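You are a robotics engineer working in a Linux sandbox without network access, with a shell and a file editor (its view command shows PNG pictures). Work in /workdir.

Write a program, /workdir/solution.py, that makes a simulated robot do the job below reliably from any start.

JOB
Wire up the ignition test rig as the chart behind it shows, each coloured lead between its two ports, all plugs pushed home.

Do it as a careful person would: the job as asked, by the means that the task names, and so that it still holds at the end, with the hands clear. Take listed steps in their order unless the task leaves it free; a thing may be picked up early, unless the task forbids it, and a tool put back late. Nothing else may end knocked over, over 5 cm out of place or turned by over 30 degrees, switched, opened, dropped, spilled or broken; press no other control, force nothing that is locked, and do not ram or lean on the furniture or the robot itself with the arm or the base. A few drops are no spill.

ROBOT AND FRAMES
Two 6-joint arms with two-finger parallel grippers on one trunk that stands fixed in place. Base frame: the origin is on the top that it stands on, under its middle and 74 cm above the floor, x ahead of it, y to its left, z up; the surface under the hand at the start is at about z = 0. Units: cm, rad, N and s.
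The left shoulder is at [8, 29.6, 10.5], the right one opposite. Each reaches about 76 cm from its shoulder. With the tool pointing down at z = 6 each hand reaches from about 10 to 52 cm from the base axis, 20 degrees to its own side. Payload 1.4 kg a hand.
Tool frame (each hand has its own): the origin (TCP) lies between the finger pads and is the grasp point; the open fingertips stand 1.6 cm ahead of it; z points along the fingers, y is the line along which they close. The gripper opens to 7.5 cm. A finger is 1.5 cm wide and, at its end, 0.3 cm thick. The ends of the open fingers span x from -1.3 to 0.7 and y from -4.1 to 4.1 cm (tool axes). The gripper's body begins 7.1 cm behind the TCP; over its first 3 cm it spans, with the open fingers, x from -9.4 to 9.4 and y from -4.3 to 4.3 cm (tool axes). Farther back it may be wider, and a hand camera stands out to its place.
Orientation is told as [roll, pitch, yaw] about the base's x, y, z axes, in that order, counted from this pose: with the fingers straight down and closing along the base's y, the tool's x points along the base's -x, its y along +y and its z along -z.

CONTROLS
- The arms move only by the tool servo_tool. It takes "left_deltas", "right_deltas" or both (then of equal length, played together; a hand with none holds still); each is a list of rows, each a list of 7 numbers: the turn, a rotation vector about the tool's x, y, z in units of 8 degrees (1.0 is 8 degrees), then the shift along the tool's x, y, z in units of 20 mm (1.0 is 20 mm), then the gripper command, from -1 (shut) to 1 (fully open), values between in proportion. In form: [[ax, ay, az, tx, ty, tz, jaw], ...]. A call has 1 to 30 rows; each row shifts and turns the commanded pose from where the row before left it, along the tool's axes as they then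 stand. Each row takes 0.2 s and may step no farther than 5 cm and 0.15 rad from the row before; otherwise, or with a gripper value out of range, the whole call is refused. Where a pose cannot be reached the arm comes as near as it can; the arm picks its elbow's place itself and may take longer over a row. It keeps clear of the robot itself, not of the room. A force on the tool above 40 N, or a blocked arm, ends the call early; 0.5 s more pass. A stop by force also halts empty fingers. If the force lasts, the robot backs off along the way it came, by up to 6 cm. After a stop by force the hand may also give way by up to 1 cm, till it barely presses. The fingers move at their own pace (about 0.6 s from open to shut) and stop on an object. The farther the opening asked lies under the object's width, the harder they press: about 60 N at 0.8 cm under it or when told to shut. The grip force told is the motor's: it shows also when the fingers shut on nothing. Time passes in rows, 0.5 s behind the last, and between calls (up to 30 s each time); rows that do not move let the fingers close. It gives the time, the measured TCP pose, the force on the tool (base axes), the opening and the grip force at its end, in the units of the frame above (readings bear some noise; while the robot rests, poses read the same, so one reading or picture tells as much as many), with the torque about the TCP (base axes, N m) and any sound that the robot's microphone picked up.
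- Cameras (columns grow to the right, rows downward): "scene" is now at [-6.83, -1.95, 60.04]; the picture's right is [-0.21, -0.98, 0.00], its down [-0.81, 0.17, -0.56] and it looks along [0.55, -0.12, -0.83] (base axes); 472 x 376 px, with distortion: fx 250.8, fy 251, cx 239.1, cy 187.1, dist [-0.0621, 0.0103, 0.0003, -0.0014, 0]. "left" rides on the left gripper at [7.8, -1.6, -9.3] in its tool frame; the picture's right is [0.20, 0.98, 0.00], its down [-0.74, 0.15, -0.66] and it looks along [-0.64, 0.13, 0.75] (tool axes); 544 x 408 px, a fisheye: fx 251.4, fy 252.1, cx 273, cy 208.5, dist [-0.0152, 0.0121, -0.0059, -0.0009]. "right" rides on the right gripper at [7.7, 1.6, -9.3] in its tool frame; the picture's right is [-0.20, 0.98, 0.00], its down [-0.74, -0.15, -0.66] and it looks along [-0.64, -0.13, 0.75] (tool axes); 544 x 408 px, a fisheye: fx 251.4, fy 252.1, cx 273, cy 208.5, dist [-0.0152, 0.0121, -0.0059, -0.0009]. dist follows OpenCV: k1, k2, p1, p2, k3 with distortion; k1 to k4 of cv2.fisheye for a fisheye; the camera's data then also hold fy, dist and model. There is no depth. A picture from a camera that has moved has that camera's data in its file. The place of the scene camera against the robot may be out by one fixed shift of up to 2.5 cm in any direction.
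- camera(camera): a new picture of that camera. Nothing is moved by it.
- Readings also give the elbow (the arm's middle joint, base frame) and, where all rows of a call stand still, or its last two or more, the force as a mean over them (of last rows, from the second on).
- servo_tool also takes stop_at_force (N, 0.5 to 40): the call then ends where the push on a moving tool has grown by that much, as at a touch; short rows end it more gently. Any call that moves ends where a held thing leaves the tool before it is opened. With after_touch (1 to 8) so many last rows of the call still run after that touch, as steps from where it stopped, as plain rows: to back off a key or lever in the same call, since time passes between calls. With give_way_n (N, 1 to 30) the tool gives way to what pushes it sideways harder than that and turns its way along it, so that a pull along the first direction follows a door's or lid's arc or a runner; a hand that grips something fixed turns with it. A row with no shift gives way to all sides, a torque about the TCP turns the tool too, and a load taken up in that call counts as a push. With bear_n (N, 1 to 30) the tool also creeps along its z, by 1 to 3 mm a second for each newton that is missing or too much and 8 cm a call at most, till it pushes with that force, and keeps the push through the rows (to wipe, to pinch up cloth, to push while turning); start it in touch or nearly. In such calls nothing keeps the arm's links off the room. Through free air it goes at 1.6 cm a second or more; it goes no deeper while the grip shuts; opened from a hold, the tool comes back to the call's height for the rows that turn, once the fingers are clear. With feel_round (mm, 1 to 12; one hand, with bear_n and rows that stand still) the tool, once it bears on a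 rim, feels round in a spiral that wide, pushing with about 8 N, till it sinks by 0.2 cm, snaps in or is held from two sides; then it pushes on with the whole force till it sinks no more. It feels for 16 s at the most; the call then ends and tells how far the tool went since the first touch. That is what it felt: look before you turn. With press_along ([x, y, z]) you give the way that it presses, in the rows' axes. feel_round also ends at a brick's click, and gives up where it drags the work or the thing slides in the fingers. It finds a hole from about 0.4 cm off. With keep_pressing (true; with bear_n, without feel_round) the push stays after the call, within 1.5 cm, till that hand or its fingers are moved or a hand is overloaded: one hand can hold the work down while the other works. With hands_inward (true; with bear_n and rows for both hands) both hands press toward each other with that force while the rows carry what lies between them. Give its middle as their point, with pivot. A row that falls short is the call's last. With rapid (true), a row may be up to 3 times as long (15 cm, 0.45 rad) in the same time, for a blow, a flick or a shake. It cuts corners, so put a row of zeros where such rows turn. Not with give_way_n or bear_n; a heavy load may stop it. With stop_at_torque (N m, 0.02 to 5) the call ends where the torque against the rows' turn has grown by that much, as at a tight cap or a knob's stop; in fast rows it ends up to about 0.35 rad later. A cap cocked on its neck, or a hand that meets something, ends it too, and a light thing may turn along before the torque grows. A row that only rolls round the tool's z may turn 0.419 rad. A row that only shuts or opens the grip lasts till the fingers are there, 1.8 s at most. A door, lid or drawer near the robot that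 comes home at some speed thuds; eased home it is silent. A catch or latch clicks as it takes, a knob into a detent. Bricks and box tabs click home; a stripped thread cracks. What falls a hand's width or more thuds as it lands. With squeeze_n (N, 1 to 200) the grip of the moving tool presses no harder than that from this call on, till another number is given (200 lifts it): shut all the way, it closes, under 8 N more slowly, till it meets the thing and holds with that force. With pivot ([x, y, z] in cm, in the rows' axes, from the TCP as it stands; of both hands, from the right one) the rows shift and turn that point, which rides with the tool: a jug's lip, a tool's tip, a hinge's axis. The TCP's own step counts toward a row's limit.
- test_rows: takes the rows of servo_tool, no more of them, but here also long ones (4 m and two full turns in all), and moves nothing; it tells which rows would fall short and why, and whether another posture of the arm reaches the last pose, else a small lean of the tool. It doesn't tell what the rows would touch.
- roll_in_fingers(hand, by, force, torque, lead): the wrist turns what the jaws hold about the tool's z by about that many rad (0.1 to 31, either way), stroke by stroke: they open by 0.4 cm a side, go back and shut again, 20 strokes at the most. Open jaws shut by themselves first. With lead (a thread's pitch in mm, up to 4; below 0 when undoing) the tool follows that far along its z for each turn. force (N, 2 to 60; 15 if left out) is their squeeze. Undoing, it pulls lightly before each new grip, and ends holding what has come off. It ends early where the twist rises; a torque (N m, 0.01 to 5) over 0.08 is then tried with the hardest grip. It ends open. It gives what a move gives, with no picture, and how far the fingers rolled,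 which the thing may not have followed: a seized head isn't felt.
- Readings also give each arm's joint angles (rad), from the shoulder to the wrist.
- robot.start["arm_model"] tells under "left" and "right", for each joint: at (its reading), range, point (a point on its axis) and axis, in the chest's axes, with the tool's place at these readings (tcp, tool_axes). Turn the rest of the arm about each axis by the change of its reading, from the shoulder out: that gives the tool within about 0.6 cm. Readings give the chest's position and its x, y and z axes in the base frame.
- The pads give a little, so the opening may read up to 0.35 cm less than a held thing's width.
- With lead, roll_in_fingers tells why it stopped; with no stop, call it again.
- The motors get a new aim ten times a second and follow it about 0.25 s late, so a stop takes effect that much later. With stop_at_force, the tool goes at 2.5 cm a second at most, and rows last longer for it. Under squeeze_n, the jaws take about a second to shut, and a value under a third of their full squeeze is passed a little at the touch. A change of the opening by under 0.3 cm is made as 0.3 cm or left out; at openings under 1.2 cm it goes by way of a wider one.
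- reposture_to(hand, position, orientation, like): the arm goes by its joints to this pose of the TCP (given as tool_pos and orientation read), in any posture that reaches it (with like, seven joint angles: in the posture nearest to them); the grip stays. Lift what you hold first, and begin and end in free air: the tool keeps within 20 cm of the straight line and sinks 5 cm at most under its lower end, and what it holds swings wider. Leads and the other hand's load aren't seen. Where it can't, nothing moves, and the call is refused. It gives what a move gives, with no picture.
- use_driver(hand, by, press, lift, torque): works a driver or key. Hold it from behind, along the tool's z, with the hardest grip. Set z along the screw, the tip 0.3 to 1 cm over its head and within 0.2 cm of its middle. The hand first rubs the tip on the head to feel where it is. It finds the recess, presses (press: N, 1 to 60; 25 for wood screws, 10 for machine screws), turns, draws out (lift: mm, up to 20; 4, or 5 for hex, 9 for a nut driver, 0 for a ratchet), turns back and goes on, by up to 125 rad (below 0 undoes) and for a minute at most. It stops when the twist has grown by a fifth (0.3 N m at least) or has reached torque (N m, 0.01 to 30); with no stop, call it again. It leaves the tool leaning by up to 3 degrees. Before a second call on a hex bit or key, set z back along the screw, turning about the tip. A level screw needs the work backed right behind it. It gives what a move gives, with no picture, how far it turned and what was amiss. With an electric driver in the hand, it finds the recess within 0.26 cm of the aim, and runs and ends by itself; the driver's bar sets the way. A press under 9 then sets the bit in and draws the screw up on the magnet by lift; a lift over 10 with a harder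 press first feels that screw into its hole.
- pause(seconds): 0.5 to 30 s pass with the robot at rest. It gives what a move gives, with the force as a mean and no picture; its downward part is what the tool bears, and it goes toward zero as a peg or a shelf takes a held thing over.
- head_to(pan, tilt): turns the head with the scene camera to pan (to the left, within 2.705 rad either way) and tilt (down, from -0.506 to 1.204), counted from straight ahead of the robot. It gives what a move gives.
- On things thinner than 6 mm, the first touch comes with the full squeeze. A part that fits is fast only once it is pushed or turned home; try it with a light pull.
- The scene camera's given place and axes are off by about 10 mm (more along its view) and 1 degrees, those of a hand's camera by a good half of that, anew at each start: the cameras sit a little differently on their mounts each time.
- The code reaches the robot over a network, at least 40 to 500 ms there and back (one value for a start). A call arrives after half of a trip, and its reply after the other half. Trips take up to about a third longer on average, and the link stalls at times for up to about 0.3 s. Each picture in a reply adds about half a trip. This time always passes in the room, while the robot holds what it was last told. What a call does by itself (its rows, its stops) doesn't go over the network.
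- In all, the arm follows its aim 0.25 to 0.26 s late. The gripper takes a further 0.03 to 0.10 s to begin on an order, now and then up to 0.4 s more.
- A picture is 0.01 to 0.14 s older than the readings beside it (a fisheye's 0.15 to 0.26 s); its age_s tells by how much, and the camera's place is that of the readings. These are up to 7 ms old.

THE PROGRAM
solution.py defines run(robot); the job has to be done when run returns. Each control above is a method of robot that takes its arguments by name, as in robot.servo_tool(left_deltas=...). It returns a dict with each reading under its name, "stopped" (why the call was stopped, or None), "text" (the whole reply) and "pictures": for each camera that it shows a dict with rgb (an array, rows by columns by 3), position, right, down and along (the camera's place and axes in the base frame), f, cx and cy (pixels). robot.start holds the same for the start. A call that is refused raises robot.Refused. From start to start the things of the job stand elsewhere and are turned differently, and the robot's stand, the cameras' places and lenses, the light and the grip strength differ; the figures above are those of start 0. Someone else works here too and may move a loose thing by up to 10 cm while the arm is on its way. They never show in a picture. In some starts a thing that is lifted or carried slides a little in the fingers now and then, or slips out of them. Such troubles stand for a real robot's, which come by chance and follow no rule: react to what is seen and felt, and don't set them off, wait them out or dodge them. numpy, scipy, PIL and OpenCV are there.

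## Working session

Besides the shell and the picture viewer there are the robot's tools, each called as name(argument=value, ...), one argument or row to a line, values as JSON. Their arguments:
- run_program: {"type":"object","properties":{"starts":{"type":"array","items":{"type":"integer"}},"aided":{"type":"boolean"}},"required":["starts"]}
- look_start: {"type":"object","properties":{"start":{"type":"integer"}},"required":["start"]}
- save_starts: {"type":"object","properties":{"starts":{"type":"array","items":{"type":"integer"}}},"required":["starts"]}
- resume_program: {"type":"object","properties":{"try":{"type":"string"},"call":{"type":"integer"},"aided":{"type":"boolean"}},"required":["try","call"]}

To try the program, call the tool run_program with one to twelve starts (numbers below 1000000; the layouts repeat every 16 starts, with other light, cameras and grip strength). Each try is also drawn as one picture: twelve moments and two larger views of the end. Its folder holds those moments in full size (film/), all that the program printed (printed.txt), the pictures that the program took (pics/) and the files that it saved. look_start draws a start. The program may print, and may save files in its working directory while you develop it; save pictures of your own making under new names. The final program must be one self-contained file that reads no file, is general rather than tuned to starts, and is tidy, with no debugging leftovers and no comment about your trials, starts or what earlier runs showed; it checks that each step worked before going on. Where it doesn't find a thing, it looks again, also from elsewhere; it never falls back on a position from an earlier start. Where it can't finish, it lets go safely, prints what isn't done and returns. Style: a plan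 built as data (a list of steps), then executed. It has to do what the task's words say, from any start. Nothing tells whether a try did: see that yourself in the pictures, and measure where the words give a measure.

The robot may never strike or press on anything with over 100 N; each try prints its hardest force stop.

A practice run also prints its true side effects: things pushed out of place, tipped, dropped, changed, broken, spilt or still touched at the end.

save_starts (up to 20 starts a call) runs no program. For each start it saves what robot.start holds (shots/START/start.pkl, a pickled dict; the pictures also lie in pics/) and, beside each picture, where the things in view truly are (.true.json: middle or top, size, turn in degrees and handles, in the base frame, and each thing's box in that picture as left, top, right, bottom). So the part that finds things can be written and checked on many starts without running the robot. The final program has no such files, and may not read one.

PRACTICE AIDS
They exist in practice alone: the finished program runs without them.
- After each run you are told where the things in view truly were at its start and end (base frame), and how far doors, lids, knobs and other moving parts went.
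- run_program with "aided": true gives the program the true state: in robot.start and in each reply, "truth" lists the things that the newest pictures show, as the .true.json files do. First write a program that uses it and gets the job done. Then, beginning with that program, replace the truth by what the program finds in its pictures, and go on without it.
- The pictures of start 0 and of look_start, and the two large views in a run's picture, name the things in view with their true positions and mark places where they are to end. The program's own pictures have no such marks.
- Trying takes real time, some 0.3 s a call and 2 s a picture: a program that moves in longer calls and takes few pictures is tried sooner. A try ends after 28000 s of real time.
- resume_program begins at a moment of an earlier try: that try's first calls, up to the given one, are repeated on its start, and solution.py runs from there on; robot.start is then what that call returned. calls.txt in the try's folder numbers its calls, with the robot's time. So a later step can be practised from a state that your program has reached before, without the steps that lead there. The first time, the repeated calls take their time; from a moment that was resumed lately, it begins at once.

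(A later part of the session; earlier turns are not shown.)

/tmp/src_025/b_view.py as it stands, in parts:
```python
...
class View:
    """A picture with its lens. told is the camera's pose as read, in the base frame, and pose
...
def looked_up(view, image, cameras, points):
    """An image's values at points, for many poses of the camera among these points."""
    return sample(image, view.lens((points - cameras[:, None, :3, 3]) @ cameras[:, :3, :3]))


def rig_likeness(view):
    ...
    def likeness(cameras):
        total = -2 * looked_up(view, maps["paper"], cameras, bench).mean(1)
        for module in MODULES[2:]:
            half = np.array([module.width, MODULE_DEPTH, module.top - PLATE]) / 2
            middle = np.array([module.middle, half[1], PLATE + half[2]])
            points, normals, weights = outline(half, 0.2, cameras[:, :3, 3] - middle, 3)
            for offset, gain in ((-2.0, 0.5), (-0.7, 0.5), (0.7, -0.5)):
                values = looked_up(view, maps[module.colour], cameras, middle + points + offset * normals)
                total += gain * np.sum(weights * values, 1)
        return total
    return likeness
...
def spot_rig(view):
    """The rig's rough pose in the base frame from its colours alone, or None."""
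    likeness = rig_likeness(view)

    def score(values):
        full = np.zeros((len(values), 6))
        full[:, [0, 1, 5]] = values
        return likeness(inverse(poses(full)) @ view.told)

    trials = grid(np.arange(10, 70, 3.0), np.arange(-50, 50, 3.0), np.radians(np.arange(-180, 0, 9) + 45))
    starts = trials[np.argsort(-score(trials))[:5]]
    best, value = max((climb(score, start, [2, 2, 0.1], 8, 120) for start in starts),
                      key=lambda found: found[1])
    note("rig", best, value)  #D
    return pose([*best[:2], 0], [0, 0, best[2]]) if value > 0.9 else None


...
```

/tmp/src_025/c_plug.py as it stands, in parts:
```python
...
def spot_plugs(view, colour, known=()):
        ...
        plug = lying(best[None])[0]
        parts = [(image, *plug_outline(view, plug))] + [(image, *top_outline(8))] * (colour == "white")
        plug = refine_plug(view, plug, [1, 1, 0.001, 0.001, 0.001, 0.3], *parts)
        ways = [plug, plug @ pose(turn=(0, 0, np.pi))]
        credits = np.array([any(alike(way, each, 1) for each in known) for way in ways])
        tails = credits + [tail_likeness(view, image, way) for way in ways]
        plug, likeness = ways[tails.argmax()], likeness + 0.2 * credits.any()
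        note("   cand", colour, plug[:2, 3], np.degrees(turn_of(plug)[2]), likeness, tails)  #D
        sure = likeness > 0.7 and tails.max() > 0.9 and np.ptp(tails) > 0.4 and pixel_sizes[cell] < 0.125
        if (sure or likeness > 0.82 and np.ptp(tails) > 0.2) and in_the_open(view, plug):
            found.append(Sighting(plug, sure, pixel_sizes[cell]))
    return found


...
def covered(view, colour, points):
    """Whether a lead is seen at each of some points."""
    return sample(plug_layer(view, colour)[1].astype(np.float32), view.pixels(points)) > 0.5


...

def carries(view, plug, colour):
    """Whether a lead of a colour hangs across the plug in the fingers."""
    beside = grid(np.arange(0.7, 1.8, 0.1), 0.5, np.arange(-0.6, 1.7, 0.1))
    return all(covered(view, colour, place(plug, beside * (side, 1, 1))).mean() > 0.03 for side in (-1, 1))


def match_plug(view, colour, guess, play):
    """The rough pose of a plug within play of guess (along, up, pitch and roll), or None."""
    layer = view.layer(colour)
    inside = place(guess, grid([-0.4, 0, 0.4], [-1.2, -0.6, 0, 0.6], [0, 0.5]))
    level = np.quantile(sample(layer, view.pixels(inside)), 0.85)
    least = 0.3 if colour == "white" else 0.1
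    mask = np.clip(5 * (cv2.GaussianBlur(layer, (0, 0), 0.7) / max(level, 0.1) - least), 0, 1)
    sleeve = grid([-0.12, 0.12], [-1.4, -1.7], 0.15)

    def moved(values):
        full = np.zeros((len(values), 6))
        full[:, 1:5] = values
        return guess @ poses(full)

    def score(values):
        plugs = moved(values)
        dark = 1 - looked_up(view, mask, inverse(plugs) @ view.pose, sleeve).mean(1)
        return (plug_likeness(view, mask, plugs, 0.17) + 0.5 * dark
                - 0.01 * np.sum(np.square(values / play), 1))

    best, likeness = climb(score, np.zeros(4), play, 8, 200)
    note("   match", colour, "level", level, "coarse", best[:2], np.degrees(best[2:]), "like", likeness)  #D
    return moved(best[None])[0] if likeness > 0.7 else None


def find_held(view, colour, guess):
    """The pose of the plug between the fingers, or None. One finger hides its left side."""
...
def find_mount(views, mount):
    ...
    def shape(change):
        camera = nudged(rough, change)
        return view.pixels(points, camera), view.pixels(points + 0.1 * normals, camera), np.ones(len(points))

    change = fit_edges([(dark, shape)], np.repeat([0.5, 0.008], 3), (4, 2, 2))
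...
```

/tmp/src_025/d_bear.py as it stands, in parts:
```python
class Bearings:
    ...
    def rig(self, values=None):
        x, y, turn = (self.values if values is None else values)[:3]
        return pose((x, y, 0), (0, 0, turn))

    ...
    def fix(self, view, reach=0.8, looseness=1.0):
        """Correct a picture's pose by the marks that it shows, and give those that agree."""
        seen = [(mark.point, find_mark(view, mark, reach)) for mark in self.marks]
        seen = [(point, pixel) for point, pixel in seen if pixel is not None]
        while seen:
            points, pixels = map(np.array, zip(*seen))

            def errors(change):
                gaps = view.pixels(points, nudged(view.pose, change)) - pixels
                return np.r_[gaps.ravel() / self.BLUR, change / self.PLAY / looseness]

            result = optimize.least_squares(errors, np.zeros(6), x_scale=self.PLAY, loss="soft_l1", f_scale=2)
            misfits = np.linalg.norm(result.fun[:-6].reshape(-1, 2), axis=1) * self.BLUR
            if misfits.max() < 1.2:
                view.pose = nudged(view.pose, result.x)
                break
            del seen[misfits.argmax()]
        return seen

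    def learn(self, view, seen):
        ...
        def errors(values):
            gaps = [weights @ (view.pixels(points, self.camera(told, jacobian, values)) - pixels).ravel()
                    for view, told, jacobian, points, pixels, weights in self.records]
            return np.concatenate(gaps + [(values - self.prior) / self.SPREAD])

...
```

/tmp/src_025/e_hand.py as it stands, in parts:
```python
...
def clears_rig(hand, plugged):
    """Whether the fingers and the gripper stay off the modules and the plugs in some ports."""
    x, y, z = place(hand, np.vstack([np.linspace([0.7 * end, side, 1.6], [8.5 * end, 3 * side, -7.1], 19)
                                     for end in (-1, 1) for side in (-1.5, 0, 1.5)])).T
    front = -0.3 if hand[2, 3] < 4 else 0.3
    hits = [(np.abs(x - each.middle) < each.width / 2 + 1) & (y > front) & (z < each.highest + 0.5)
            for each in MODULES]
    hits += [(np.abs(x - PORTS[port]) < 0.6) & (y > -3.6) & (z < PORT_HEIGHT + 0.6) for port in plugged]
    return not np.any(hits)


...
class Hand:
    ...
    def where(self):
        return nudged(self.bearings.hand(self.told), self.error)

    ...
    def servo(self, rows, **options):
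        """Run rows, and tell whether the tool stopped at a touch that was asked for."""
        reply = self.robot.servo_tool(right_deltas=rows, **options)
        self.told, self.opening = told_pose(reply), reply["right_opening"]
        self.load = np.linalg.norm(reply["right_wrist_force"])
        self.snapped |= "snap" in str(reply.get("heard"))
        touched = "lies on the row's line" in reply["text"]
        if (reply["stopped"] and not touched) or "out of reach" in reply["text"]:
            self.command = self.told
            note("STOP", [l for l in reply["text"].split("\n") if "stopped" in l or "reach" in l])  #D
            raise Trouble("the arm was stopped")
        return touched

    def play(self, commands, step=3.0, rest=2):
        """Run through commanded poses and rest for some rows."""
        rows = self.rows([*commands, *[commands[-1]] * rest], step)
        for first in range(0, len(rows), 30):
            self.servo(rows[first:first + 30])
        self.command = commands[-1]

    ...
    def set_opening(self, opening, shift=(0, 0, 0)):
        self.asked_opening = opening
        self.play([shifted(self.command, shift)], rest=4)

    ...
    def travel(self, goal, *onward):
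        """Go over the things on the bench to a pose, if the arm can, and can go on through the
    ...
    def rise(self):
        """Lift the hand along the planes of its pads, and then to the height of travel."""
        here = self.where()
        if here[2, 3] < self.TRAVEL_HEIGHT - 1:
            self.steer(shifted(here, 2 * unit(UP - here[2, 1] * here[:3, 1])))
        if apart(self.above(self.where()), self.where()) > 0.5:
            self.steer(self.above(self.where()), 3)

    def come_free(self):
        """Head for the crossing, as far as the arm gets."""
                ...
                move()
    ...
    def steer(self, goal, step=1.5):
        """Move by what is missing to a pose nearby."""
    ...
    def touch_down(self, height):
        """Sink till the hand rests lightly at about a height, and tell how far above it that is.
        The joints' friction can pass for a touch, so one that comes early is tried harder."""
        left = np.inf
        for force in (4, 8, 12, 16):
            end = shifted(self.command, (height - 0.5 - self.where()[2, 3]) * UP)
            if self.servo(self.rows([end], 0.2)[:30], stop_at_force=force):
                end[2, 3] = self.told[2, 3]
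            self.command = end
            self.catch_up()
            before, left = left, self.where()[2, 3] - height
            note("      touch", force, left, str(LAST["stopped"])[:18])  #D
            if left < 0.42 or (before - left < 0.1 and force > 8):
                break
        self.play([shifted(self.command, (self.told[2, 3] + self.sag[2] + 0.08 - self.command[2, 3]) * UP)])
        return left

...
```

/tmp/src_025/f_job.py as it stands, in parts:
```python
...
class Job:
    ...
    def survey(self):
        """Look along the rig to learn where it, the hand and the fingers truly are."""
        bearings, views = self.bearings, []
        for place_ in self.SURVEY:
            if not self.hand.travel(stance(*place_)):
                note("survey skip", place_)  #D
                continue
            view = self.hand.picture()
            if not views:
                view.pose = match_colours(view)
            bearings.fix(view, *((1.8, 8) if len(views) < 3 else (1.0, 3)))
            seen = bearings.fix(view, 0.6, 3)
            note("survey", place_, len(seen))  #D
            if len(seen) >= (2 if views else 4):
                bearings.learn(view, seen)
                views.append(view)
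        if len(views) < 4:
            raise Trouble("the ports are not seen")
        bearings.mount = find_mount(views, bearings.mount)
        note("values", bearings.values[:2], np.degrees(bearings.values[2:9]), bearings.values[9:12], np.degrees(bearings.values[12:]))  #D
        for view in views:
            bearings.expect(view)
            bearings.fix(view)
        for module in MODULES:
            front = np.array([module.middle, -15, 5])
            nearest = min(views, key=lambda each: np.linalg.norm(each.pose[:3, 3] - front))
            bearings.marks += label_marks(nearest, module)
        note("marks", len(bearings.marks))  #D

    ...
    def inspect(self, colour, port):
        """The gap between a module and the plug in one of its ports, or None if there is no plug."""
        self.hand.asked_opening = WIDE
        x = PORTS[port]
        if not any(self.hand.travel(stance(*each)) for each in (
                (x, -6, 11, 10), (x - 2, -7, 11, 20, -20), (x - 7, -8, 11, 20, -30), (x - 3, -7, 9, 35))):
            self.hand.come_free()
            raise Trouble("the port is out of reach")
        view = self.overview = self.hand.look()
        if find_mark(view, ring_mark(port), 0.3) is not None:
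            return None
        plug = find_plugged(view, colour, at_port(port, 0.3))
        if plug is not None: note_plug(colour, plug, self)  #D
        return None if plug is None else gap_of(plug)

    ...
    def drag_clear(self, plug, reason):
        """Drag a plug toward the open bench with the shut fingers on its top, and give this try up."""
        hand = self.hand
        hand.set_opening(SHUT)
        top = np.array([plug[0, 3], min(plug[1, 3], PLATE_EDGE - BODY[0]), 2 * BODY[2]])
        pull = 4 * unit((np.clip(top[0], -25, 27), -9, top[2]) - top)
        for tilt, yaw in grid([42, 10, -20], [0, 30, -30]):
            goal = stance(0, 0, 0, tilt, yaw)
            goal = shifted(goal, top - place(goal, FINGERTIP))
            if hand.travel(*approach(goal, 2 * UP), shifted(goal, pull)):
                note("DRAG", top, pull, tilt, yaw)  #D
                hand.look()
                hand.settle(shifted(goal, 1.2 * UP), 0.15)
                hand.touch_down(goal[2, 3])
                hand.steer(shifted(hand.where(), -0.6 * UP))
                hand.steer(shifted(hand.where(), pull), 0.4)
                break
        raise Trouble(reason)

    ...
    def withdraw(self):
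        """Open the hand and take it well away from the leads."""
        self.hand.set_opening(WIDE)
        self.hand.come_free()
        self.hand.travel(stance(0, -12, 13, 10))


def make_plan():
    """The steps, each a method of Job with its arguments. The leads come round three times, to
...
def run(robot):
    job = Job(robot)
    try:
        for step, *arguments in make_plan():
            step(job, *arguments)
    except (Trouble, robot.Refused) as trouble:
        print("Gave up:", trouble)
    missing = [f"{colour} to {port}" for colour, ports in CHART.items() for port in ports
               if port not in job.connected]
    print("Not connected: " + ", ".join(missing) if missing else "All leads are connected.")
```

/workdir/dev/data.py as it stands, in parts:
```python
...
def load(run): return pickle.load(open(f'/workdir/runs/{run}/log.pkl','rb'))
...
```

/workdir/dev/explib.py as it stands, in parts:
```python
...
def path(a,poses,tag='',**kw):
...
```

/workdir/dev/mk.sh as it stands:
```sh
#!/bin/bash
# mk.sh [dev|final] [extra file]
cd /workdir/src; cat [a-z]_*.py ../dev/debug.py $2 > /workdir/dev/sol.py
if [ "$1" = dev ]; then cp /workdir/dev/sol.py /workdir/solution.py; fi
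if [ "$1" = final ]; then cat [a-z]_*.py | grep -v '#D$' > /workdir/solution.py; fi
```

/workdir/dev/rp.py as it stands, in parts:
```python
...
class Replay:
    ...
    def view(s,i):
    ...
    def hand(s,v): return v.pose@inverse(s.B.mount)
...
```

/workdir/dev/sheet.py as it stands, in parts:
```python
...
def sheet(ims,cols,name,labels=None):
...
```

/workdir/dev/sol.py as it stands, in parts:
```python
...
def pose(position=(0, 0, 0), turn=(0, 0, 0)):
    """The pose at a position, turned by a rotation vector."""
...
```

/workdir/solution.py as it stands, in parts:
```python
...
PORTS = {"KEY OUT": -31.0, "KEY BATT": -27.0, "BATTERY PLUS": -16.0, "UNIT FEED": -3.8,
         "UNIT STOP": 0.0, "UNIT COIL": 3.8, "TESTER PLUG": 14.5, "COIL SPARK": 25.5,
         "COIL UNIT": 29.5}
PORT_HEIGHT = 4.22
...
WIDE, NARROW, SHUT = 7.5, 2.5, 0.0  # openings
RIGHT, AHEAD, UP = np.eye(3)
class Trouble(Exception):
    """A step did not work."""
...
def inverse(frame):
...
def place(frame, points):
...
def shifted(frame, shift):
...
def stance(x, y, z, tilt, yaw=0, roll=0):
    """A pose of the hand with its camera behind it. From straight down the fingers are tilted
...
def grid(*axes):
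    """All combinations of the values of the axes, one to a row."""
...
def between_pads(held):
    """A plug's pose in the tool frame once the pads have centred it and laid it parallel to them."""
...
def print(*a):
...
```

```bash
cd /workdir/dev; python3 - <<'E'
p='/workdir/src/c_plug.py'; s=open(p).read()
old=s[s.index('def carries('):s.index('def match_plug')]
new='''def carries(view, plug, colour):
    """Whether a lead of a colour hangs across the plug in the fingers. More has to show of the
    white one, since the rings, the labels and the chart are white too."""
    beside = grid(np.arange(0.7, 1.8, 0.1), 0.5, np.arange(-0.6, 1.7, 0.1))
    shares = [covered(view, colour, place(plug, beside * (side, 1, 1))).mean() for side in (-1, 1)]
    return min(shares) > (0.12 if colour == "white" else 0.01)


'''
s=s.replace(old,new); open(p,'w').write(s)
E
./mk.sh; python3 - <<'E'
from rp import *
for run,ids in (('025_start16',(139,168,197)),('020_start9',(170,218))):
    R=Replay(run); held=[h for j,c,p,h in R.X if c=='green' and p[2,3]>3 and h is not None][0]
    for i in ids:
        while R.L[i][0]!='camera': i+=1
        v=R.view(i); plug=find_held(v,'green',R.hand(v)@between_pads(held))
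        print(run,i,[covered(v,'white',place(plug,grid(s*np.arange(0.7,1.8,0.1),0.5,np.arange(-0.6,1.7,0.1)))).mean().round(2) for s in (-1,1)])
E
./mk.sh final; cd ..; grep -n "note\|#D\|LAST" solution.py; awk 'length>104' solution.py | wc -l; awk '{ if (length>m) m=length } END {print m}' solution.py; wc -l solution.py; python3 -m pyflakes solution.py 2>&1 | head; python3 -c "import solution"
```

```text
025_start16 139 [np.float64(0.06), np.float64(0.07)]
025_start16 168 [np.float64(0.06), np.float64(0.04)]
025_start16 197 [np.float64(0.07), np.float64(0.04)]
020_start9 172 [np.float64(0.15), np.float64(0.05)]
020_start9 219 [np.float64(0.17), np.float64(0.11)]
10
110
1375 solution.py
python3.13: No module named pyflakes
```

```bash
cd /workdir/dev; python3 - <<'E'
def sub(p,*pairs):
    p='/workdir/src/'+p; s=open(p).read()
    for a,b in pairs:
        assert a in s,a
        s=s.replace(a,b)
    open(p,'w').write(s)
sub('e_hand.py',('''        reply = self.robot.servo_tool(right_deltas=rows, **options)
''','''        try:
            reply = self.robot.servo_tool(right_deltas=rows, **options)
        except self.robot.Refused as refusal:
            self.command = self.told
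            raise Trouble("a move was refused") from refusal
'''),
('''        self.play([shifted(self.command, (self.told[2, 3] + self.sag[2] + 0.08 - self.command[2, 3]) * UP)])
''','''        relief = self.told[2, 3] + self.sag[2] + 0.08 - self.command[2, 3]
        self.play([shifted(self.command, relief * UP)])
'''),
('''    x, y, z = place(hand, np.vstack([np.linspace([0.7 * end, side, 1.6], [8.5 * end, 3 * side, -7.1], 19)
                                     for end in (-1, 1) for side in (-1.5, 0, 1.5)])).T
''','''    edges = [np.linspace([0.7 * end, side, 1.6], [8.5 * end, 3 * side, -7.1], 19)
             for end in (-1, 1) for side in (-1.5, 0, 1.5)]
    x, y, z = place(hand, np.vstack(edges)).T
'''),
('''    hits += [(np.abs(x - PORTS[port]) < 0.6) & (y > -3.6) & (z < PORT_HEIGHT + 0.6) for port in plugged]
''','''    hits += [(np.abs(x - PORTS[port]) < 0.6) & (y > -3.6) & (z < PORT_HEIGHT + 0.6)
             for port in plugged]
'''))
sub('f_job.py',('''                hand.steer(shifted(hand.where(), pull), 0.4)
''','''                hand.steer(shifted(hand.where(), pull), 0.4)
                hand.rise()
'''),
('''        """Open the hand and take it well away from the leads."""
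        self.hand.set_opening(WIDE)
        self.hand.come_free()
        self.hand.travel(stance(0, -12, 13, 10))
''','''        """Open the hand and take it well away from the leads."""
        if self.hand is not None:
            self.hand.set_opening(NARROW)
            self.hand.come_free()
            self.hand.asked_opening = WIDE
            self.hand.travel(stance(0, -12, 13, 10))
'''),
('''        print("Gave up:", trouble)
''','''        print("Gave up:", trouble)
        with suppress(Trouble, robot.Refused):
            job.withdraw()
'''),
('''        if not any(self.hand.travel(stance(*each)) for each in (
                (x, -6, 11, 10), (x - 2, -7, 11, 20, -20), (x - 7, -8, 11, 20, -30), (x - 3, -7, 9, 35))):
''','''        places = [(x, -6, 11, 10), (x - 2, -7, 11, 20, -20), (x - 7, -8, 11, 20, -30), (x - 3, -7, 9, 35)]
        if not any(self.hand.travel(stance(*each)) for each in places):
'''.replace('(x - 7, -8, 11, 20, -30), ','(x - 7, -8, 11, 20, -30),\n                  ')),
('for place_ in self.SURVEY','for spot in self.SURVEY'),('stance(*place_)','stance(*spot)'),('place_','spot'))
sub('b_view.py',('''    trials = grid(np.arange(10, 70, 3.0), np.arange(-50, 50, 3.0), np.radians(np.arange(-180, 0, 9) + 45))
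''','''    trials = grid(np.arange(10, 70, 3.0), np.arange(-50, 50, 3.0), np.radians(np.arange(-135, 45, 9)))
'''),
('''                values = looked_up(view, maps[module.colour], cameras, middle + points + offset * normals)
                total += gain * np.sum(weights * values, 1)
''','''                probes = middle + points + offset * normals
                total += gain * np.sum(weights * looked_up(view, maps[module.colour], cameras, probes), 1)
'''.replace('total += gain * np.sum(weights * looked_up(view, maps[module.colour], cameras, probes), 1)','values = looked_up(view, maps[module.colour], cameras, probes)\n                total += gain * np.sum(weights * values, 1)')))
sub('c_plug.py',('''        return view.pixels(points, camera), view.pixels(points + 0.1 * normals, camera), np.ones(len(points))
''','''        return *view.pixels(np.array([points, points + 0.1 * normals]), camera), np.ones(len(points))
'''),
('''        sure = likeness > 0.7 and tails.max() > 0.9 and np.ptp(tails) > 0.4 and pixel_sizes[cell] < 0.125
''','''        sure = (likeness > 0.7 and tails.max() > 0.9 and np.ptp(tails) > 0.4
                and pixel_sizes[cell] < 0.125)
'''))
sub('d_bear.py',('''            result = optimize.least_squares(errors, np.zeros(6), x_scale=self.PLAY, loss="soft_l1", f_scale=2)
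''','''            result = optimize.least_squares(errors, np.zeros(6), x_scale=self.PLAY, loss="soft_l1",
                                            f_scale=2)
'''),
('''            gaps = [weights @ (view.pixels(points, self.camera(told, jacobian, values)) - pixels).ravel()
                    for view, told, jacobian, points, pixels, weights in self.records]
''','''            gaps = []
            for view, told, jacobian, points, pixels, weights in self.records:
                camera = self.camera(told, jacobian, values)
                gaps.append(weights @ (view.pixels(points, camera) - pixels).ravel())
'''))
E
./mk.sh final; cd ..; awk 'length>104 {print FILENAME": "FNR": "length}' solution.py; python3 - <<'E'
import ast,re,collections
src=open('/workdir/solution.py').read(); t=ast.parse(src)
names=set()
for n in ast.walk(t):
    if isinstance(n,(ast.FunctionDef,ast.ClassDef)): names.add(n.name)
    if isinstance(n,ast.Name) and isinstance(n.ctx,ast.Store): names.add(n.id)
    if isinstance(n,ast.Attribute) and isinstance(n.ctx,ast.Store): names.add(n.attr)
    if isinstance(n,ast.arg): names.add(n.arg)
loads=collections.Counter([n.id for n in ast.walk(t) if isinstance(n,ast.Name) and isinstance(n.ctx,ast.Load)]+[n.attr for n in ast.walk(t) if isinstance(n,ast.Attribute) and isinstance(n.ctx,ast.Load)])
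print('unused',[n for n in names if not loads[n]])
import builtins
print('undefined',{n.id for n in ast.walk(t) if isinstance(n,ast.Name) and isinstance(n.ctx,ast.Load) and n.id not in names and not hasattr(builtins,n.id)})
print(re.findall(r'(?i).*\b(trial|start \d|layout|earlier|debug|open\()\b.*',src))
E
cd dev; ./mk.sh; python3 - <<'E'
from rp import *
import glob
ims=[];lab=[]
runs={}
for d in sorted(glob.glob('/workdir/runs/02[025]_start*')): runs[int(d.split('start')[1])%16]=d.split('/')[-1]
for k in sorted(runs):
    R=Replay(runs[k]); v=View(R.L[0][2]['pictures']['scene']); v.pose=inverse(R.B.rig())@v.told
    u,w=np.meshgrid(np.linspace(-30,30,380),np.linspace(0,32,190)[::-1])
    P=np.stack([u,14+0.35*w,w*0.94],-1); px=v.pixels(P).astype(np.float32)
    ims.append(cv2.remap(R.L[0][2]['pictures']['scene']['rgb'],px[...,0],px[...,1],cv2.INTER_CUBIC)); lab.append(k)
sheet(ims,4,'s.png',lab)
E
```

```text
solution.py: 865: 105
unused ['run', '_', '__init__']
undefined {'namedtuple', 'ndimage', 'suppress', 'cv2', 'np', 'trouble', 'Rotation', 'refusal', 'optimize'}
[]
```

View /workdir/view/s.png

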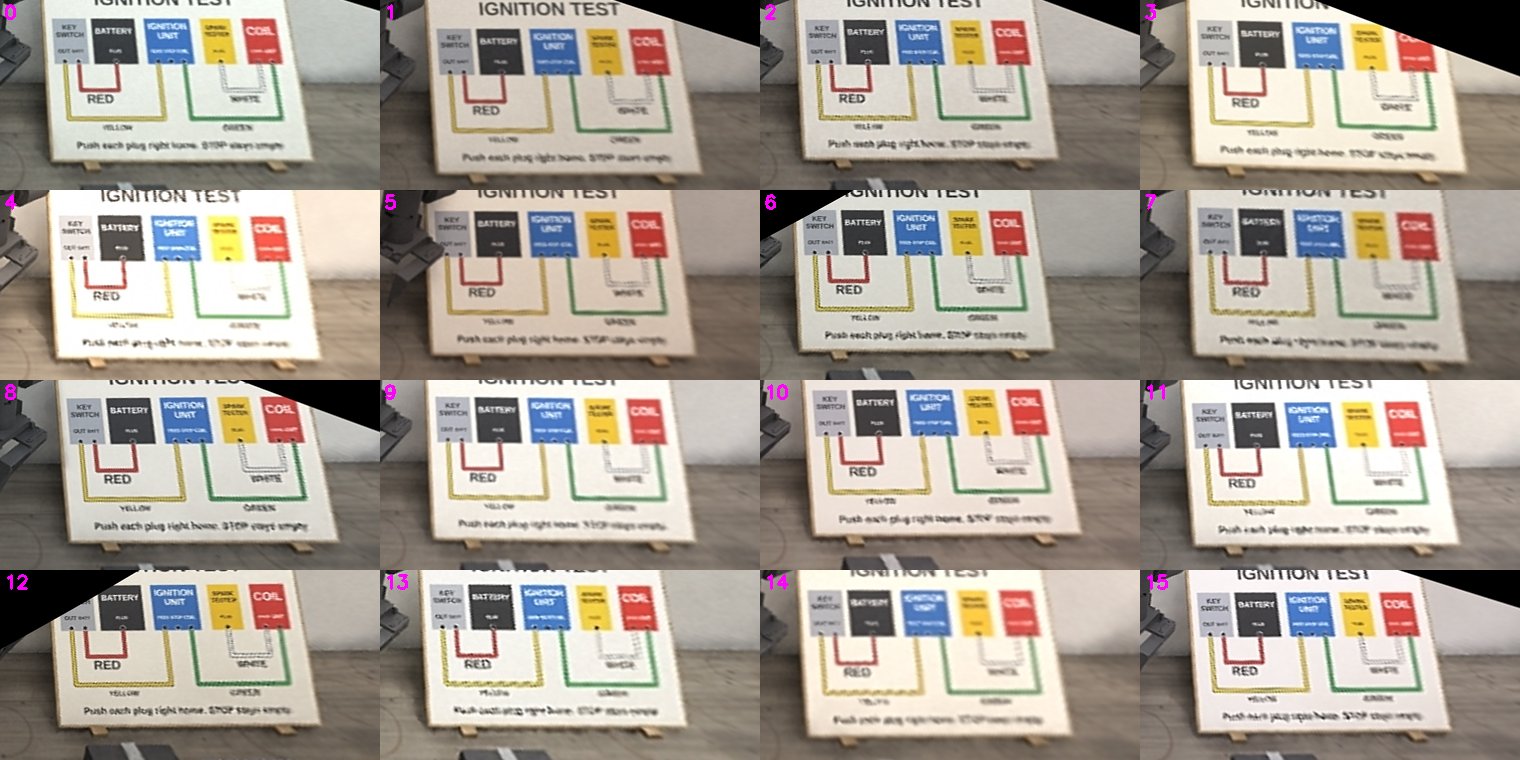

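```bash
cd /workdir/dev; ./mk.sh final; cp -r ../src /tmp/src_026; cp ../solution.py /tmp/final_026.py; md5sum ../solution.py
```

```text
c0627eca16a3880aa2e8e5c3fd3acfcc  ../solution.py
```

run_program(
  starts=[1008,1009,1010,1011,1012,1013,1014,1015,1017,1021,1022,1023],
)

```text
start 1008: the program ran to its end; ended at 739 s after 445 calls; force stops 0; side effects: none; picture: runs/026_start1008/film.png
truly, at the start (base frame, cm): red lead middle [15.0, -10.8, 0.4]; red plug middle [15.6, -1.2, 0.6], turned -58.0 degrees; red plug middle [24.1, -12.8, 0.7], turned -45.0 degrees; yellow lead middle [16.1, -11.8, 0.4]; yellow plug middle [12.3, 4.7, 0.6], turned -45.0 degrees; yellow plug middle [32.7, -15.4, 0.6], turned -46.0 degrees; green lead middle [35.4, -41.3, 0.2]; green plug middle [32.3, -24.5, 0.6], turned -47.0 degrees; green plug middle [51.9, -45.8, 0.6], turned -47.0 degrees; white lead middle [48.7, -40.1, 0.3]; white plug middle [45.3, -30.7, 0.6], turned -33.0 degrees; white plug middle [58.7, -39.5, 0.6], turned -33.0 degrees
truly, at the end (base frame, cm): red lead middle [20.6, -5.7, 2.8]; red plug middle [21.5, 3.1, 4.2], turned -46.0 degrees; red plug middle [29.3, -4.7, 4.2], turned -44.0 degrees; yellow lead middle [22.2, -9.5, 2.5]; yellow plug middle [18.7, 5.9, 4.2], turned -45.0 degrees; yellow plug middle [37.9, -13.3, 4.2], turned -45.0 degrees; green lead middle [45.4, -34.6, 1.8]; green plug middle [43.3, -18.7, 4.2], turned -45.0 degrees; green plug middle [61.4, -36.8, 4.2], turned -46.0 degrees; white lead middle [49.8, -35.1, 3.3]; white plug middle [50.8, -26.2, 4.2], turned -46.0 degrees; white plug middle [58.6, -34.0, 4.2], turned -44.0 degrees
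All leads are connected.

start 1009: the program ran to its end; ended at 691 s after 471 calls; force stops 0; side effects: none; picture: runs/026_start1009/film.png
truly, at the start (base frame, cm): red lead middle [21.8, -18.5, 0.3]; red plug middle [24.7, -9.0, 0.6], turned -71.0 degrees; red plug middle [30.2, -23.9, 0.6], turned -70.0 degrees; yellow lead middle [15.8, -9.4, 0.3]; yellow plug middle [12.1, 6.6, 0.6], turned -47.0 degrees; yellow plug middle [32.2, -11.5, 0.6], turned -37.0 degrees; green lead middle [45.3, -43.6, 0.2]; green plug middle [38.4, -27.9, 0.6], turned -34.0 degrees; green plug middle [62.5, -44.1, 0.6], turned -34.0 degrees; white lead middle [44.0, -40.9, 0.3]; white plug middle [43.9, -30.9, 0.6], turned -53.0 degrees; white plug middle [53.6, -43.7, 0.6], turned -53.0 degrees
truly, at the end (base frame, cm): red lead middle [20.4, -5.7, 3.4]; red plug middle [21.5, 3.1, 4.2], turned -46.0 degrees; red plug middle [29.3, -4.7, 4.2], turned -45.0 degrees; yellow lead middle [21.7, -10.2, 1.8]; yellow plug middle [18.7, 5.9, 4.2], turned -45.0 degrees; yellow plug middle [37.9, -13.3, 4.2], turned -45.0 degrees; green lead middle [45.6, -34.7, 1.9]; green plug middle [43.3, -18.7, 4.2], turned -45.0 degrees; green plug middle [61.4, -36.9, 4.2], turned -45.0 degrees; white lead middle [49.8, -35.1, 3.3]; white plug middle [50.8, -26.2, 4.2], turned -45.0 degrees; white plug middle [58.6, -34.0, 4.2], turned -44.0 degrees
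All leads are connected.

start 1010: the program ran to its end; ended at 742 s after 563 calls; force stops 0; side effects: none; picture: runs/026_start1010/film.png
truly, at the start (base frame, cm): red lead middle [18.3, -11.2, 0.3]; red plug middle [14.6, -1.9, 0.6], turned -32.0 degrees; red plug middle [28.3, -10.3, 0.6], turned -32.0 degrees; yellow lead middle [13.5, -17.6, 0.2]; yellow plug middle [9.7, -0.9, 0.6], turned -45.0 degrees; yellow plug middle [30.1, -21.5, 0.6], turned -45.0 degrees; green lead middle [43.2, -45.1, 0.2]; green plug middle [38.5, -28.6, 0.6], turned -42.0 degrees; white lead middle [44.4, -33.1, 0.8]; white plug middle [42.9, -23.1, 0.6], turned -46.0 degrees; white plug middle [54.0, -34.6, 0.6], turned -46.0 degrees
truly, at the end (base frame, cm): red lead middle [20.5, -5.7, 3.2]; red plug middle [21.5, 3.1, 4.2], turned -45.0 degrees; red plug middle [29.3, -4.7, 4.2], turned -45.0 degrees; yellow lead middle [21.7, -10.3, 1.8]; yellow plug middle [18.7, 5.9, 4.2], turned -45.0 degrees; yellow plug middle [37.9, -13.3, 4.2], turned -45.0 degrees; green lead middle [45.5, -34.6, 1.9]; green plug middle [43.3, -18.7, 4.2], turned -45.0 degrees; green plug middle [61.4, -36.8, 4.2], turned -45.0 degrees; white lead middle [50.0, -35.3, 4.3]; white plug middle [50.8, -26.2, 4.2], turned -45.0 degrees; white plug middle [58.6, -34.0, 4.2], turned -44.0 degrees
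yellow to KEY OUT: the plug has to be taken anew
All leads are connected.

start 1011: the program ran to its end; ended at 760 s after 495 calls; force stops 0; side effects: none; picture: runs/026_start1011/film.png
truly, at the start (base frame, cm): red lead middle [18.2, -11.8, 0.3]; red plug middle [20.4, -2.0, 0.6], turned -66.0 degrees; red plug middle [26.9, -16.6, 0.6], turned -66.0 degrees; yellow lead middle [16.0, -15.7, 0.2]; yellow plug middle [12.8, 1.1, 0.6], turned -47.0 degrees; yellow plug middle [32.6, -20.1, 0.6], turned -47.0 degrees; green lead middle [41.6, -38.4, 0.2]; green plug middle [37.9, -21.7, 0.6], turned -45.0 degrees; green plug middle [58.3, -42.4, 0.6], turned -45.0 degrees; white lead middle [45.1, -40.0, 0.3]; white plug middle [40.8, -31.0, 0.6], turned -28.0 degrees; white plug middle [54.9, -38.5, 0.6], turned -28.0 degrees
truly, at the end (base frame, cm): red lead middle [20.4, -5.7, 3.3]; red plug middle [21.5, 3.1, 4.2], turned -46.0 degrees; red plug middle [29.3, -4.7, 4.2], turned -45.0 degrees; yellow lead middle [21.7, -10.2, 1.8]; yellow plug middle [18.6, 5.9, 4.2], turned -45.0 degrees; yellow plug middle [37.9, -13.3, 4.2], turned -45.0 degrees; green lead middle [45.5, -34.6, 1.9]; green plug middle [43.3, -18.7, 4.2], turned -45.0 degrees; green plug middle [61.4, -36.8, 4.2], turned -45.0 degrees; white lead middle [49.8, -35.1, 3.4]; white plug middle [50.8, -26.2, 4.2], turned -45.0 degrees; white plug middle [58.6, -34.0, 4.2], turned -44.0 degrees
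All leads are connected.

start 1012: the program ran to its end; ended at 908 s after 504 calls; force stops 0; side effects: none; picture: runs/026_start1012/film.png
truly, at the start (base frame, cm): red lead middle [24.0, -20.0, 0.3]; red plug middle [23.9, -10.2, 0.6], turned -51.0 degrees; red plug middle [33.9, -22.7, 0.6], turned -51.0 degrees; yellow lead middle [16.4, -20.9, 0.3]; yellow plug middle [19.2, -4.0, 0.6], turned -67.0 degrees; yellow plug middle [30.4, -30.8, 0.6], turned -67.0 degrees; green lead middle [30.3, -42.8, 0.2]; green plug middle [27.1, -26.0, 0.6], turned -47.0 degrees; green plug middle [46.8, -47.3, 0.6], turned -47.0 degrees; white lead middle [43.6, -35.9, 0.3]; white plug middle [43.0, -26.0, 0.6], turned -50.0 degrees; white plug middle [53.3, -38.2, 0.6], turned -50.0 degrees
truly, at the end (base frame, cm): red lead middle [19.8, -2.6, 3.8]; red plug middle [21.5, 3.1, 4.2], turned -46.0 degrees; red plug middle [29.2, -4.6, 4.2], turned -47.0 degrees; yellow lead middle [22.5, -11.4, 1.8]; yellow plug middle [18.7, 5.9, 4.2], turned -44.0 degrees; yellow plug middle [37.9, -13.3, 4.2], turned -45.0 degrees; green lead middle [45.3, -34.1, 1.6]; green plug middle [43.3, -18.7, 4.2], turned -45.0 degrees; green plug middle [61.4, -36.8, 4.2], turned -45.0 degrees; white lead middle [49.8, -35.1, 3.3]; white plug middle [50.8, -26.2, 4.2], turned -45.0 degrees; white plug middle [58.6, -34.0, 4.2], turned -44.0 degrees
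All leads are connected.

start 1013: the program ran to its end; ended at 1544 s after 1148 calls; force stops 0; side effects: none; picture: runs/026_start1013/film.png
truly, at the start (base frame, cm): red lead middle [10.3, -9.5, 0.3]; red plug middle [10.2, 0.2, 0.6], turned -55.0 degrees; red plug middle [20.1, -12.1, 0.6], turned -53.0 degrees; yellow lead middle [14.8, -17.8, 0.3]; yellow plug middle [21.2, -2.2, 0.6], turned -78.0 degrees; yellow plug middle [27.3, -30.2, 0.6], turned -84.0 degrees; green lead middle [40.4, -39.1, 0.2]; green plug middle [32.4, -23.3, 0.6], turned -33.0 degrees; green plug middle [56.8, -39.0, 0.6], turned -33.0 degrees; white lead middle [40.1, -33.0, 0.3]; white plug middle [40.4, -23.0, 0.6], turned -55.0 degrees; white plug middle [49.5, -36.2, 0.6], turned -55.0 degrees
truly, at the end (base frame, cm): red lead middle [15.8, -3.3, 2.4]; red plug middle [14.0, 4.8, 1.1], turned -33.0 degrees; red plug middle [25.7, -1.2, 4.2], turned -44.0 degrees; yellow lead middle [18.9, -6.6, 2.1]; yellow plug middle [15.1, 9.4, 4.2], turned -45.0 degrees; yellow plug middle [34.4, -9.8, 4.2], turned -45.0 degrees; green lead middle [42.7, -31.6, 1.8]; green plug middle [39.7, -15.1, 4.2], turned -45.0 degrees; green plug middle [57.9, -33.3, 4.2], turned -45.0 degrees; white lead middle [46.3, -31.6, 3.3]; white plug middle [47.3, -22.7, 4.2], turned -45.0 degrees; white plug middle [55.1, -30.5, 4.2], turned -44.0 degrees
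yellow to KEY OUT: the arm was stopped
yellow to UNIT FEED: the plug has slipped
red to KEY BATT: the plug has to be taken anew
red to KEY BATT: the pin does not find the port
red to KEY BATT: the plug has slid in the fingers
red to KEY BATT: the plug has to be taken anew
red to KEY BATT: the fingers did not get the plug
red to KEY BATT: there is no room for the fingers
red to KEY BATT: another lead is caught on the plug
red to KEY BATT: no plug is seen
red to KEY BATT: no plug is seen
red to KEY BATT: no plug is seen
red to KEY BATT: no plug is seen
red to KEY BATT: no plug is seen
Not connected: red to KEY BATT

start 1014: the program ran to its end; ended at 660 s after 474 calls; force stops 0; side effects: none; picture: runs/026_start1014/film.png
truly, at the start (base frame, cm): red lead middle [20.7, -16.6, 0.3]; red plug middle [15.4, -8.1, 0.6], turned -21.0 degrees; red plug middle [30.3, -14.0, 0.6], turned -21.0 degrees; yellow lead middle [18.8, -16.5, 0.2]; yellow plug middle [12.1, -0.8, 0.6], turned -35.0 degrees; yellow plug middle [35.9, -17.4, 0.6], turned -35.0 degrees; green lead middle [41.2, -42.9, 0.2]; green plug middle [37.0, -26.3, 0.6], turned -44.0 degrees; white lead middle [44.7, -41.8, 0.3]; white plug middle [41.1, -32.5, 0.6], turned -32.0 degrees; white plug middle [54.7, -40.9, 0.6], turned -32.0 degrees
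truly, at the end (base frame, cm): red lead middle [20.4, -5.7, 3.3]; red plug middle [21.5, 3.1, 4.2], turned -46.0 degrees; red plug middle [29.3, -4.7, 4.2], turned -45.0 degrees; yellow lead middle [21.7, -10.3, 1.8]; yellow plug middle [18.7, 5.9, 4.2], turned -45.0 degrees; yellow plug middle [37.9, -13.3, 4.2], turned -45.0 degrees; green lead middle [45.4, -34.6, 1.9]; green plug middle [43.3, -18.7, 4.2], turned -45.0 degrees; green plug middle [61.4, -36.8, 4.2], turned -46.0 degrees; white lead middle [49.8, -35.1, 3.4]; white plug middle [50.8, -26.2, 4.2], turned -46.0 degrees; white plug middle [58.6, -34.0, 4.2], turned -44.0 degrees
All leads are connected.

start 1015: the program ran to its end; ended at 690 s after 495 calls; force stops 0; side effects: none; picture: runs/026_start1015/film.png
truly, at the start (base frame, cm): red lead middle [22.9, -18.7, 0.3]; red plug middle [22.4, -8.6, 0.6], turned -49.0 degrees; red plug middle [32.4, -20.9, 0.6], turned -47.0 degrees; yellow lead middle [16.0, -10.1, 0.3]; yellow plug middle [12.1, 6.6, 0.6], turned -45.0 degrees; yellow plug middle [32.8, -13.4, 0.6], turned -45.0 degrees; green lead middle [39.8, -47.5, 0.2]; green plug middle [30.7, -33.1, 0.6], turned -26.0 degrees; white lead middle [42.1, -37.5, 0.3]; white plug middle [42.1, -27.6, 0.6], turned -53.0 degrees; white plug middle [51.7, -40.4, 0.6], turned -53.0 degrees
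truly, at the end (base frame, cm): red lead middle [20.4, -5.7, 3.3]; red plug middle [21.5, 3.1, 4.2], turned -46.0 degrees; red plug middle [29.3, -4.7, 4.2], turned -45.0 degrees; yellow lead middle [21.7, -10.3, 1.8]; yellow plug middle [18.7, 5.9, 4.2], turned -45.0 degrees; yellow plug middle [37.9, -13.3, 4.2], turned -45.0 degrees; green lead middle [45.5, -34.6, 1.9]; green plug middle [43.3, -18.7, 4.2], turned -45.0 degrees; green plug middle [61.4, -36.9, 4.2], turned -45.0 degrees; white lead middle [49.8, -35.1, 3.3]; white plug middle [50.8, -26.2, 4.2], turned -45.0 degrees; white plug middle [58.6, -34.0, 4.2], turned -44.0 degrees
All leads are connected.

start 1017: the program ran to its end; ended at 986 s after 598 calls; force stops 0; side effects: none; picture: runs/026_start1017/film.png
truly, at the start (base frame, cm): red lead middle [13.9, -13.1, 0.3]; red plug middle [13.1, -3.2, 0.6], turned -49.0 degrees; red plug middle [23.7, -15.2, 0.6], turned -48.0 degrees; yellow lead middle [14.8, -17.4, 0.2]; yellow plug middle [9.0, -1.3, 0.6], turned -38.0 degrees; yellow plug middle [31.8, -19.2, 0.6], turned -38.0 degrees; green lead middle [38.0, -40.4, 0.2]; green plug middle [26.1, -27.5, 0.6], turned -8.0 degrees; green plug middle [53.6, -34.2, 0.6], turned -12.0 degrees; white lead middle [42.6, -42.0, 0.4]; white plug middle [41.5, -31.4, 0.6], turned -42.0 degrees; white plug middle [52.2, -44.7, 0.6], turned -51.0 degrees
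truly, at the end (base frame, cm): red lead middle [20.4, -5.7, 3.3]; red plug middle [21.5, 3.1, 4.2], turned -46.0 degrees; red plug middle [29.3, -4.7, 4.2], turned -45.0 degrees; yellow lead middle [21.7, -10.3, 1.8]; yellow plug middle [18.7, 5.9, 4.2], turned -45.0 degrees; yellow plug middle [37.9, -13.3, 4.2], turned -45.0 degrees; green lead middle [45.3, -34.6, 1.8]; green plug middle [43.3, -18.7, 4.2], turned -45.0 degrees; green plug middle [61.4, -36.8, 4.2], turned -47.0 degrees; white lead middle [54.6, -35.0, 4.2]; white plug middle [50.9, -26.3, 4.2], turned -43.0 degrees; white plug middle [58.6, -34.0, 4.2], turned -44.0 degrees
green to UNIT COIL: the plug has slid in the fingers
yellow to KEY OUT: the plug has slid in the fingers
All leads are connected.

start 1021: the program ran to its end; ended at 757 s after 540 calls; force stops 0; side effects: none; picture: runs/026_start1021/film.png
truly, at the start (base frame, cm): red lead middle [19.2, -21.5, 0.3]; red plug middle [17.7, -11.6, 0.6], turned -45.0 degrees; red plug middle [29.4, -23.4, 0.6], turned -51.0 degrees; yellow lead middle [18.7, -13.3, 0.2]; yellow plug middle [14.4, 3.3, 0.6], turned -43.0 degrees; yellow plug middle [35.5, -16.6, 0.6], turned -44.0 degrees; green lead middle [45.2, -41.8, 0.2]; green plug middle [42.4, -25.0, 0.6], turned -49.0 degrees; white lead middle [39.0, -32.4, 0.4]; white plug middle [38.2, -22.6, 0.6], turned -50.0 degrees; white plug middle [48.8, -34.5, 0.6], turned -49.0 degrees
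truly, at the end (base frame, cm): red lead middle [20.4, -5.7, 3.4]; red plug middle [21.5, 3.1, 4.2], turned -46.0 degrees; red plug middle [29.3, -4.7, 4.2], turned -44.0 degrees; yellow lead middle [21.7, -10.3, 1.8]; yellow plug middle [18.7, 5.9, 4.2], turned -45.0 degrees; yellow plug middle [37.9, -13.3, 4.2], turned -45.0 degrees; green lead middle [45.5, -34.6, 1.9]; green plug middle [43.3, -18.7, 4.2], turned -45.0 degrees; green plug middle [61.4, -36.9, 4.2], turned -45.0 degrees; white lead middle [49.9, -35.2, 3.2]; white plug middle [50.8, -26.2, 4.2], turned -45.0 degrees; white plug middle [58.6, -34.0, 4.2], turned -44.0 degrees
white to TESTER PLUG: the plug has slid in the fingers
All leads are connected.

start 1022: the program ran to its end; ended at 979 s after 574 calls; force stops 0; side effects: none; picture: runs/026_start1022/film.png
truly, at the start (base frame, cm): red lead middle [17.0, -20.0, 0.4]; red plug middle [21.3, -11.0, 0.6], turned -79.0 degrees; red plug middle [24.4, -26.7, 0.6], turned -79.0 degrees; yellow lead middle [18.4, -15.5, 0.2]; yellow plug middle [12.4, 0.6, 0.6], turned -38.0 degrees; yellow plug middle [35.4, -17.2, 0.6], turned -38.0 degrees; green lead middle [40.1, -42.9, 0.2]; green plug middle [37.2, -26.0, 0.6], turned -48.0 degrees; white lead middle [50.7, -39.5, 0.3]; white plug middle [49.1, -29.6, 0.6], turned -45.0 degrees; white plug middle [60.5, -40.8, 0.6], turned -45.0 degrees
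truly, at the end (base frame, cm): red lead middle [20.4, -5.7, 3.3]; red plug middle [21.5, 3.1, 4.2], turned -45.0 degrees; red plug middle [29.3, -4.7, 4.2], turned -45.0 degrees; yellow lead middle [21.8, -10.5, 1.9]; yellow plug middle [18.7, 5.9, 4.2], turned -45.0 degrees; yellow plug middle [37.9, -13.3, 4.2], turned -45.0 degrees; green lead middle [45.5, -34.6, 1.9]; green plug middle [43.3, -18.7, 4.2], turned -45.0 degrees; green plug middle [61.4, -36.8, 4.2], turned -45.0 degrees; white lead middle [49.8, -35.1, 3.3]; white plug middle [50.8, -26.2, 4.2], turned -45.0 degrees; white plug middle [58.6, -34.0, 4.2], turned -44.0 degrees
red to BATTERY PLUS: another lead is caught on the plug
All leads are connected.

start 1023: the program ran to its end; ended at 840 s after 497 calls; force stops 0; side effects: none; picture: runs/026_start1023/film.png
truly, at the start (base frame, cm): red lead middle [16.9, -14.3, 0.3]; red plug middle [13.0, -5.0, 0.6], turned -31.0 degrees; red plug middle [26.8, -13.3, 0.6], turned -30.0 degrees; yellow lead middle [15.2, -13.7, 0.2]; yellow plug middle [11.1, 3.0, 0.6], turned -43.0 degrees; yellow plug middle [32.1, -17.0, 0.6], turned -44.0 degrees; green lead middle [41.5, -44.4, 0.2]; green plug middle [37.7, -27.8, 0.6], turned -45.0 degrees; white lead middle [42.3, -40.5, 0.3]; white plug middle [41.0, -30.6, 0.6], turned -46.0 degrees
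truly, at the end (base frame, cm): red lead middle [20.4, -5.7, 3.3]; red plug middle [21.5, 3.1, 4.2], turned -46.0 degrees; red plug middle [29.3, -4.7, 4.2], turned -45.0 degrees; yellow lead middle [21.7, -10.3, 1.8]; yellow plug middle [18.7, 5.9, 4.2], turned -45.0 degrees; yellow plug middle [37.9, -13.3, 4.2], turned -45.0 degrees; green lead middle [45.4, -34.6, 1.8]; green plug middle [43.3, -18.7, 4.2], turned -45.0 degrees; green plug middle [61.4, -36.8, 4.2], turned -45.0 degrees; white lead middle [49.8, -35.1, 3.3]; white plug middle [50.8, -26.2, 4.2], turned -45.0 degrees; white plug middle [58.6, -34.0, 4.2], turned -45.0 degrees
All leads are connected.
```

```bash
cd /workdir/runs/026_start1013; ls pics/*right.png | wc -l; ls pics | tail -2; python3 - <<'E'
import glob,json,numpy as np,cv2,sys
sys.path.insert(0,'/workdir/dev')
from rp import *
rig=pose((37.75,-11.75,0),(0,0,-np.pi/4)); out=[]
for f in sorted(glob.glob('pics/*right.json')):
    d=json.load(open(f)); p=place(inverse(rig),d['position']); n=int(f.split('/')[1].split('_')[0])
    if n>=52: out.append('%d(%.0f,%.0f,%.0f)'%(n,*p))
print(' '.join(out[:150]))
E
```

```text
238
998_right.json
998_right.png
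59(26,-18,8) 63(24,-16,7) 70(24,-15,7) 78(24,-14,7) 91(19,-16,17) 95(13,-15,19) 98(11,-18,21) 1008(-28,-15,18) 1011(-30,-18,20) 1014(-16,-18,20) 1020(-16,-30,20) 1023(-1,-18,20) 1026(-1,-30,20) 1029(11,-18,20) 1032(11,-30,20) 1035(23,-20,17) 1038(23,-30,20) 103(10,-19,8) 1041(-28,-15,18) 1045(-17,-15,18) 1048(-32,-15,18) 1051(-5,-15,18) 1054(19,-16,17) 1057(13,-15,19) 1060(3,-15,19) 1063(23,-16,17) 1066(-28,-15,18) 1070(-31,-18,20) 1073(-16,-18,20) 1079(-16,-30,20) 1082(-1,-18,20) 1085(-1,-30,20) 1088(11,-18,21) 1091(11,-30,20) 1094(23,-20,17) 1097(23,-30,20) 1100(-28,-15,18) 1103(-30,-18,20) 1106(-16,-18,20) 1112(-16,-30,20) 1115(-1,-18,20) 1118(-1,-30,20) 1121(11,-18,20) 1124(11,-30,20) 1127(23,-20,17) 1130(23,-30,20) 1133(-28,-15,18) 1136(-30,-18,20) 1140(-16,-18,20) 1146(-16,-30,20) 1149(-1,-18,20) 114(15,-18,8) 1152(-1,-30,20) 1155(11,-18,21) 1158(11,-30,20) 1161(23,-20,17) 1164(23,-30,20) 1167(-28,-15,18) 1170(-31,-18,20) 1173(-16,-18,20) 1179(-16,-30,20) 117(13,-16,7) 1182(-1,-18,20) 1185(-1,-30,20) 1188(11,-18,20) 1191(11,-30,20) 1194(23,-20,17) 1197(23,-30,20) 1200(-28,-15,19) 1203(-17,-15,18) 1206(-31,-15,19) 1209(-5,-15,18) 122(13,-15,7) 135(13,-14,7) 147(13,-15,19) 151(11,-18,21) 154(23,-20,17) 157(23,-16,17) 160(11,-18,21) 164(23,-20,17) 168(34,-18,8) 182(30,-18,8) 186(28,-16,7) 188(28,-16,7) 197(28,-14,7) 209(23,-16,17) 212(3,-15,19) 215(-1,-18,21) 220(6,-25,8) 231(4,-18,8) 236(3,-16,7) 240(3,-16,7) 247(3,-14,7) 261(3,-15,19) 264(-18,-29,20) 267(-16,-18,21) 270(-31,-18,20) 274(-15,-30,20) 277(-1,-18,21) 283(-1,-30,21) 286(-31,-15,18) 289(-16,-18,20) 292(-31,-18,20) 296(-16,-30,20) 299(-1,-18,21) 305(-1,-30,21) 309(-26,-15,8) 325(-28,-18,8) 355(-26,-18,6) 364(-32,-15,18) 368(-16,-19,20) 371(-31,-18,20) 374(-15,-31,20) 377(-1,-18,20) 383(-1,-30,20) 387(-26,-19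,8) 404(-28,-18,8) 407(-30,-16,7) 410(-30,-15,7) 419(-30,-14,7) 430(-32,-15,18) 433(-5,-15,19) 436(-1,-19,20) 439(-16,-18,20) 442(11,-19,20) 445(-1,-30,20) 454(-10,-21,7) 465(-3,-18,8) 468(-5,-19,6) 478(-5,-15,19) 481(-1,-19,21) 485(-5,-17,8) 495(-3,-18,8) 499(-5,-16,7) 501(-5,-16,7) 510(-5,-14,7) 525(-5,-15,19) 529(-28,-15,19) 532(-16,-19,20) 544(-31,-22,11) 559(-26,-17,9) 569(-28,-15,18) 572(-16,-18,20) 576(-27,-19,8) 585(-26,-17,8) 595(-26,-18,6) 600(-28,-16,5) 603(-28,-16,5) 609(-28,-15,5) 614(-28,-16,5)
```

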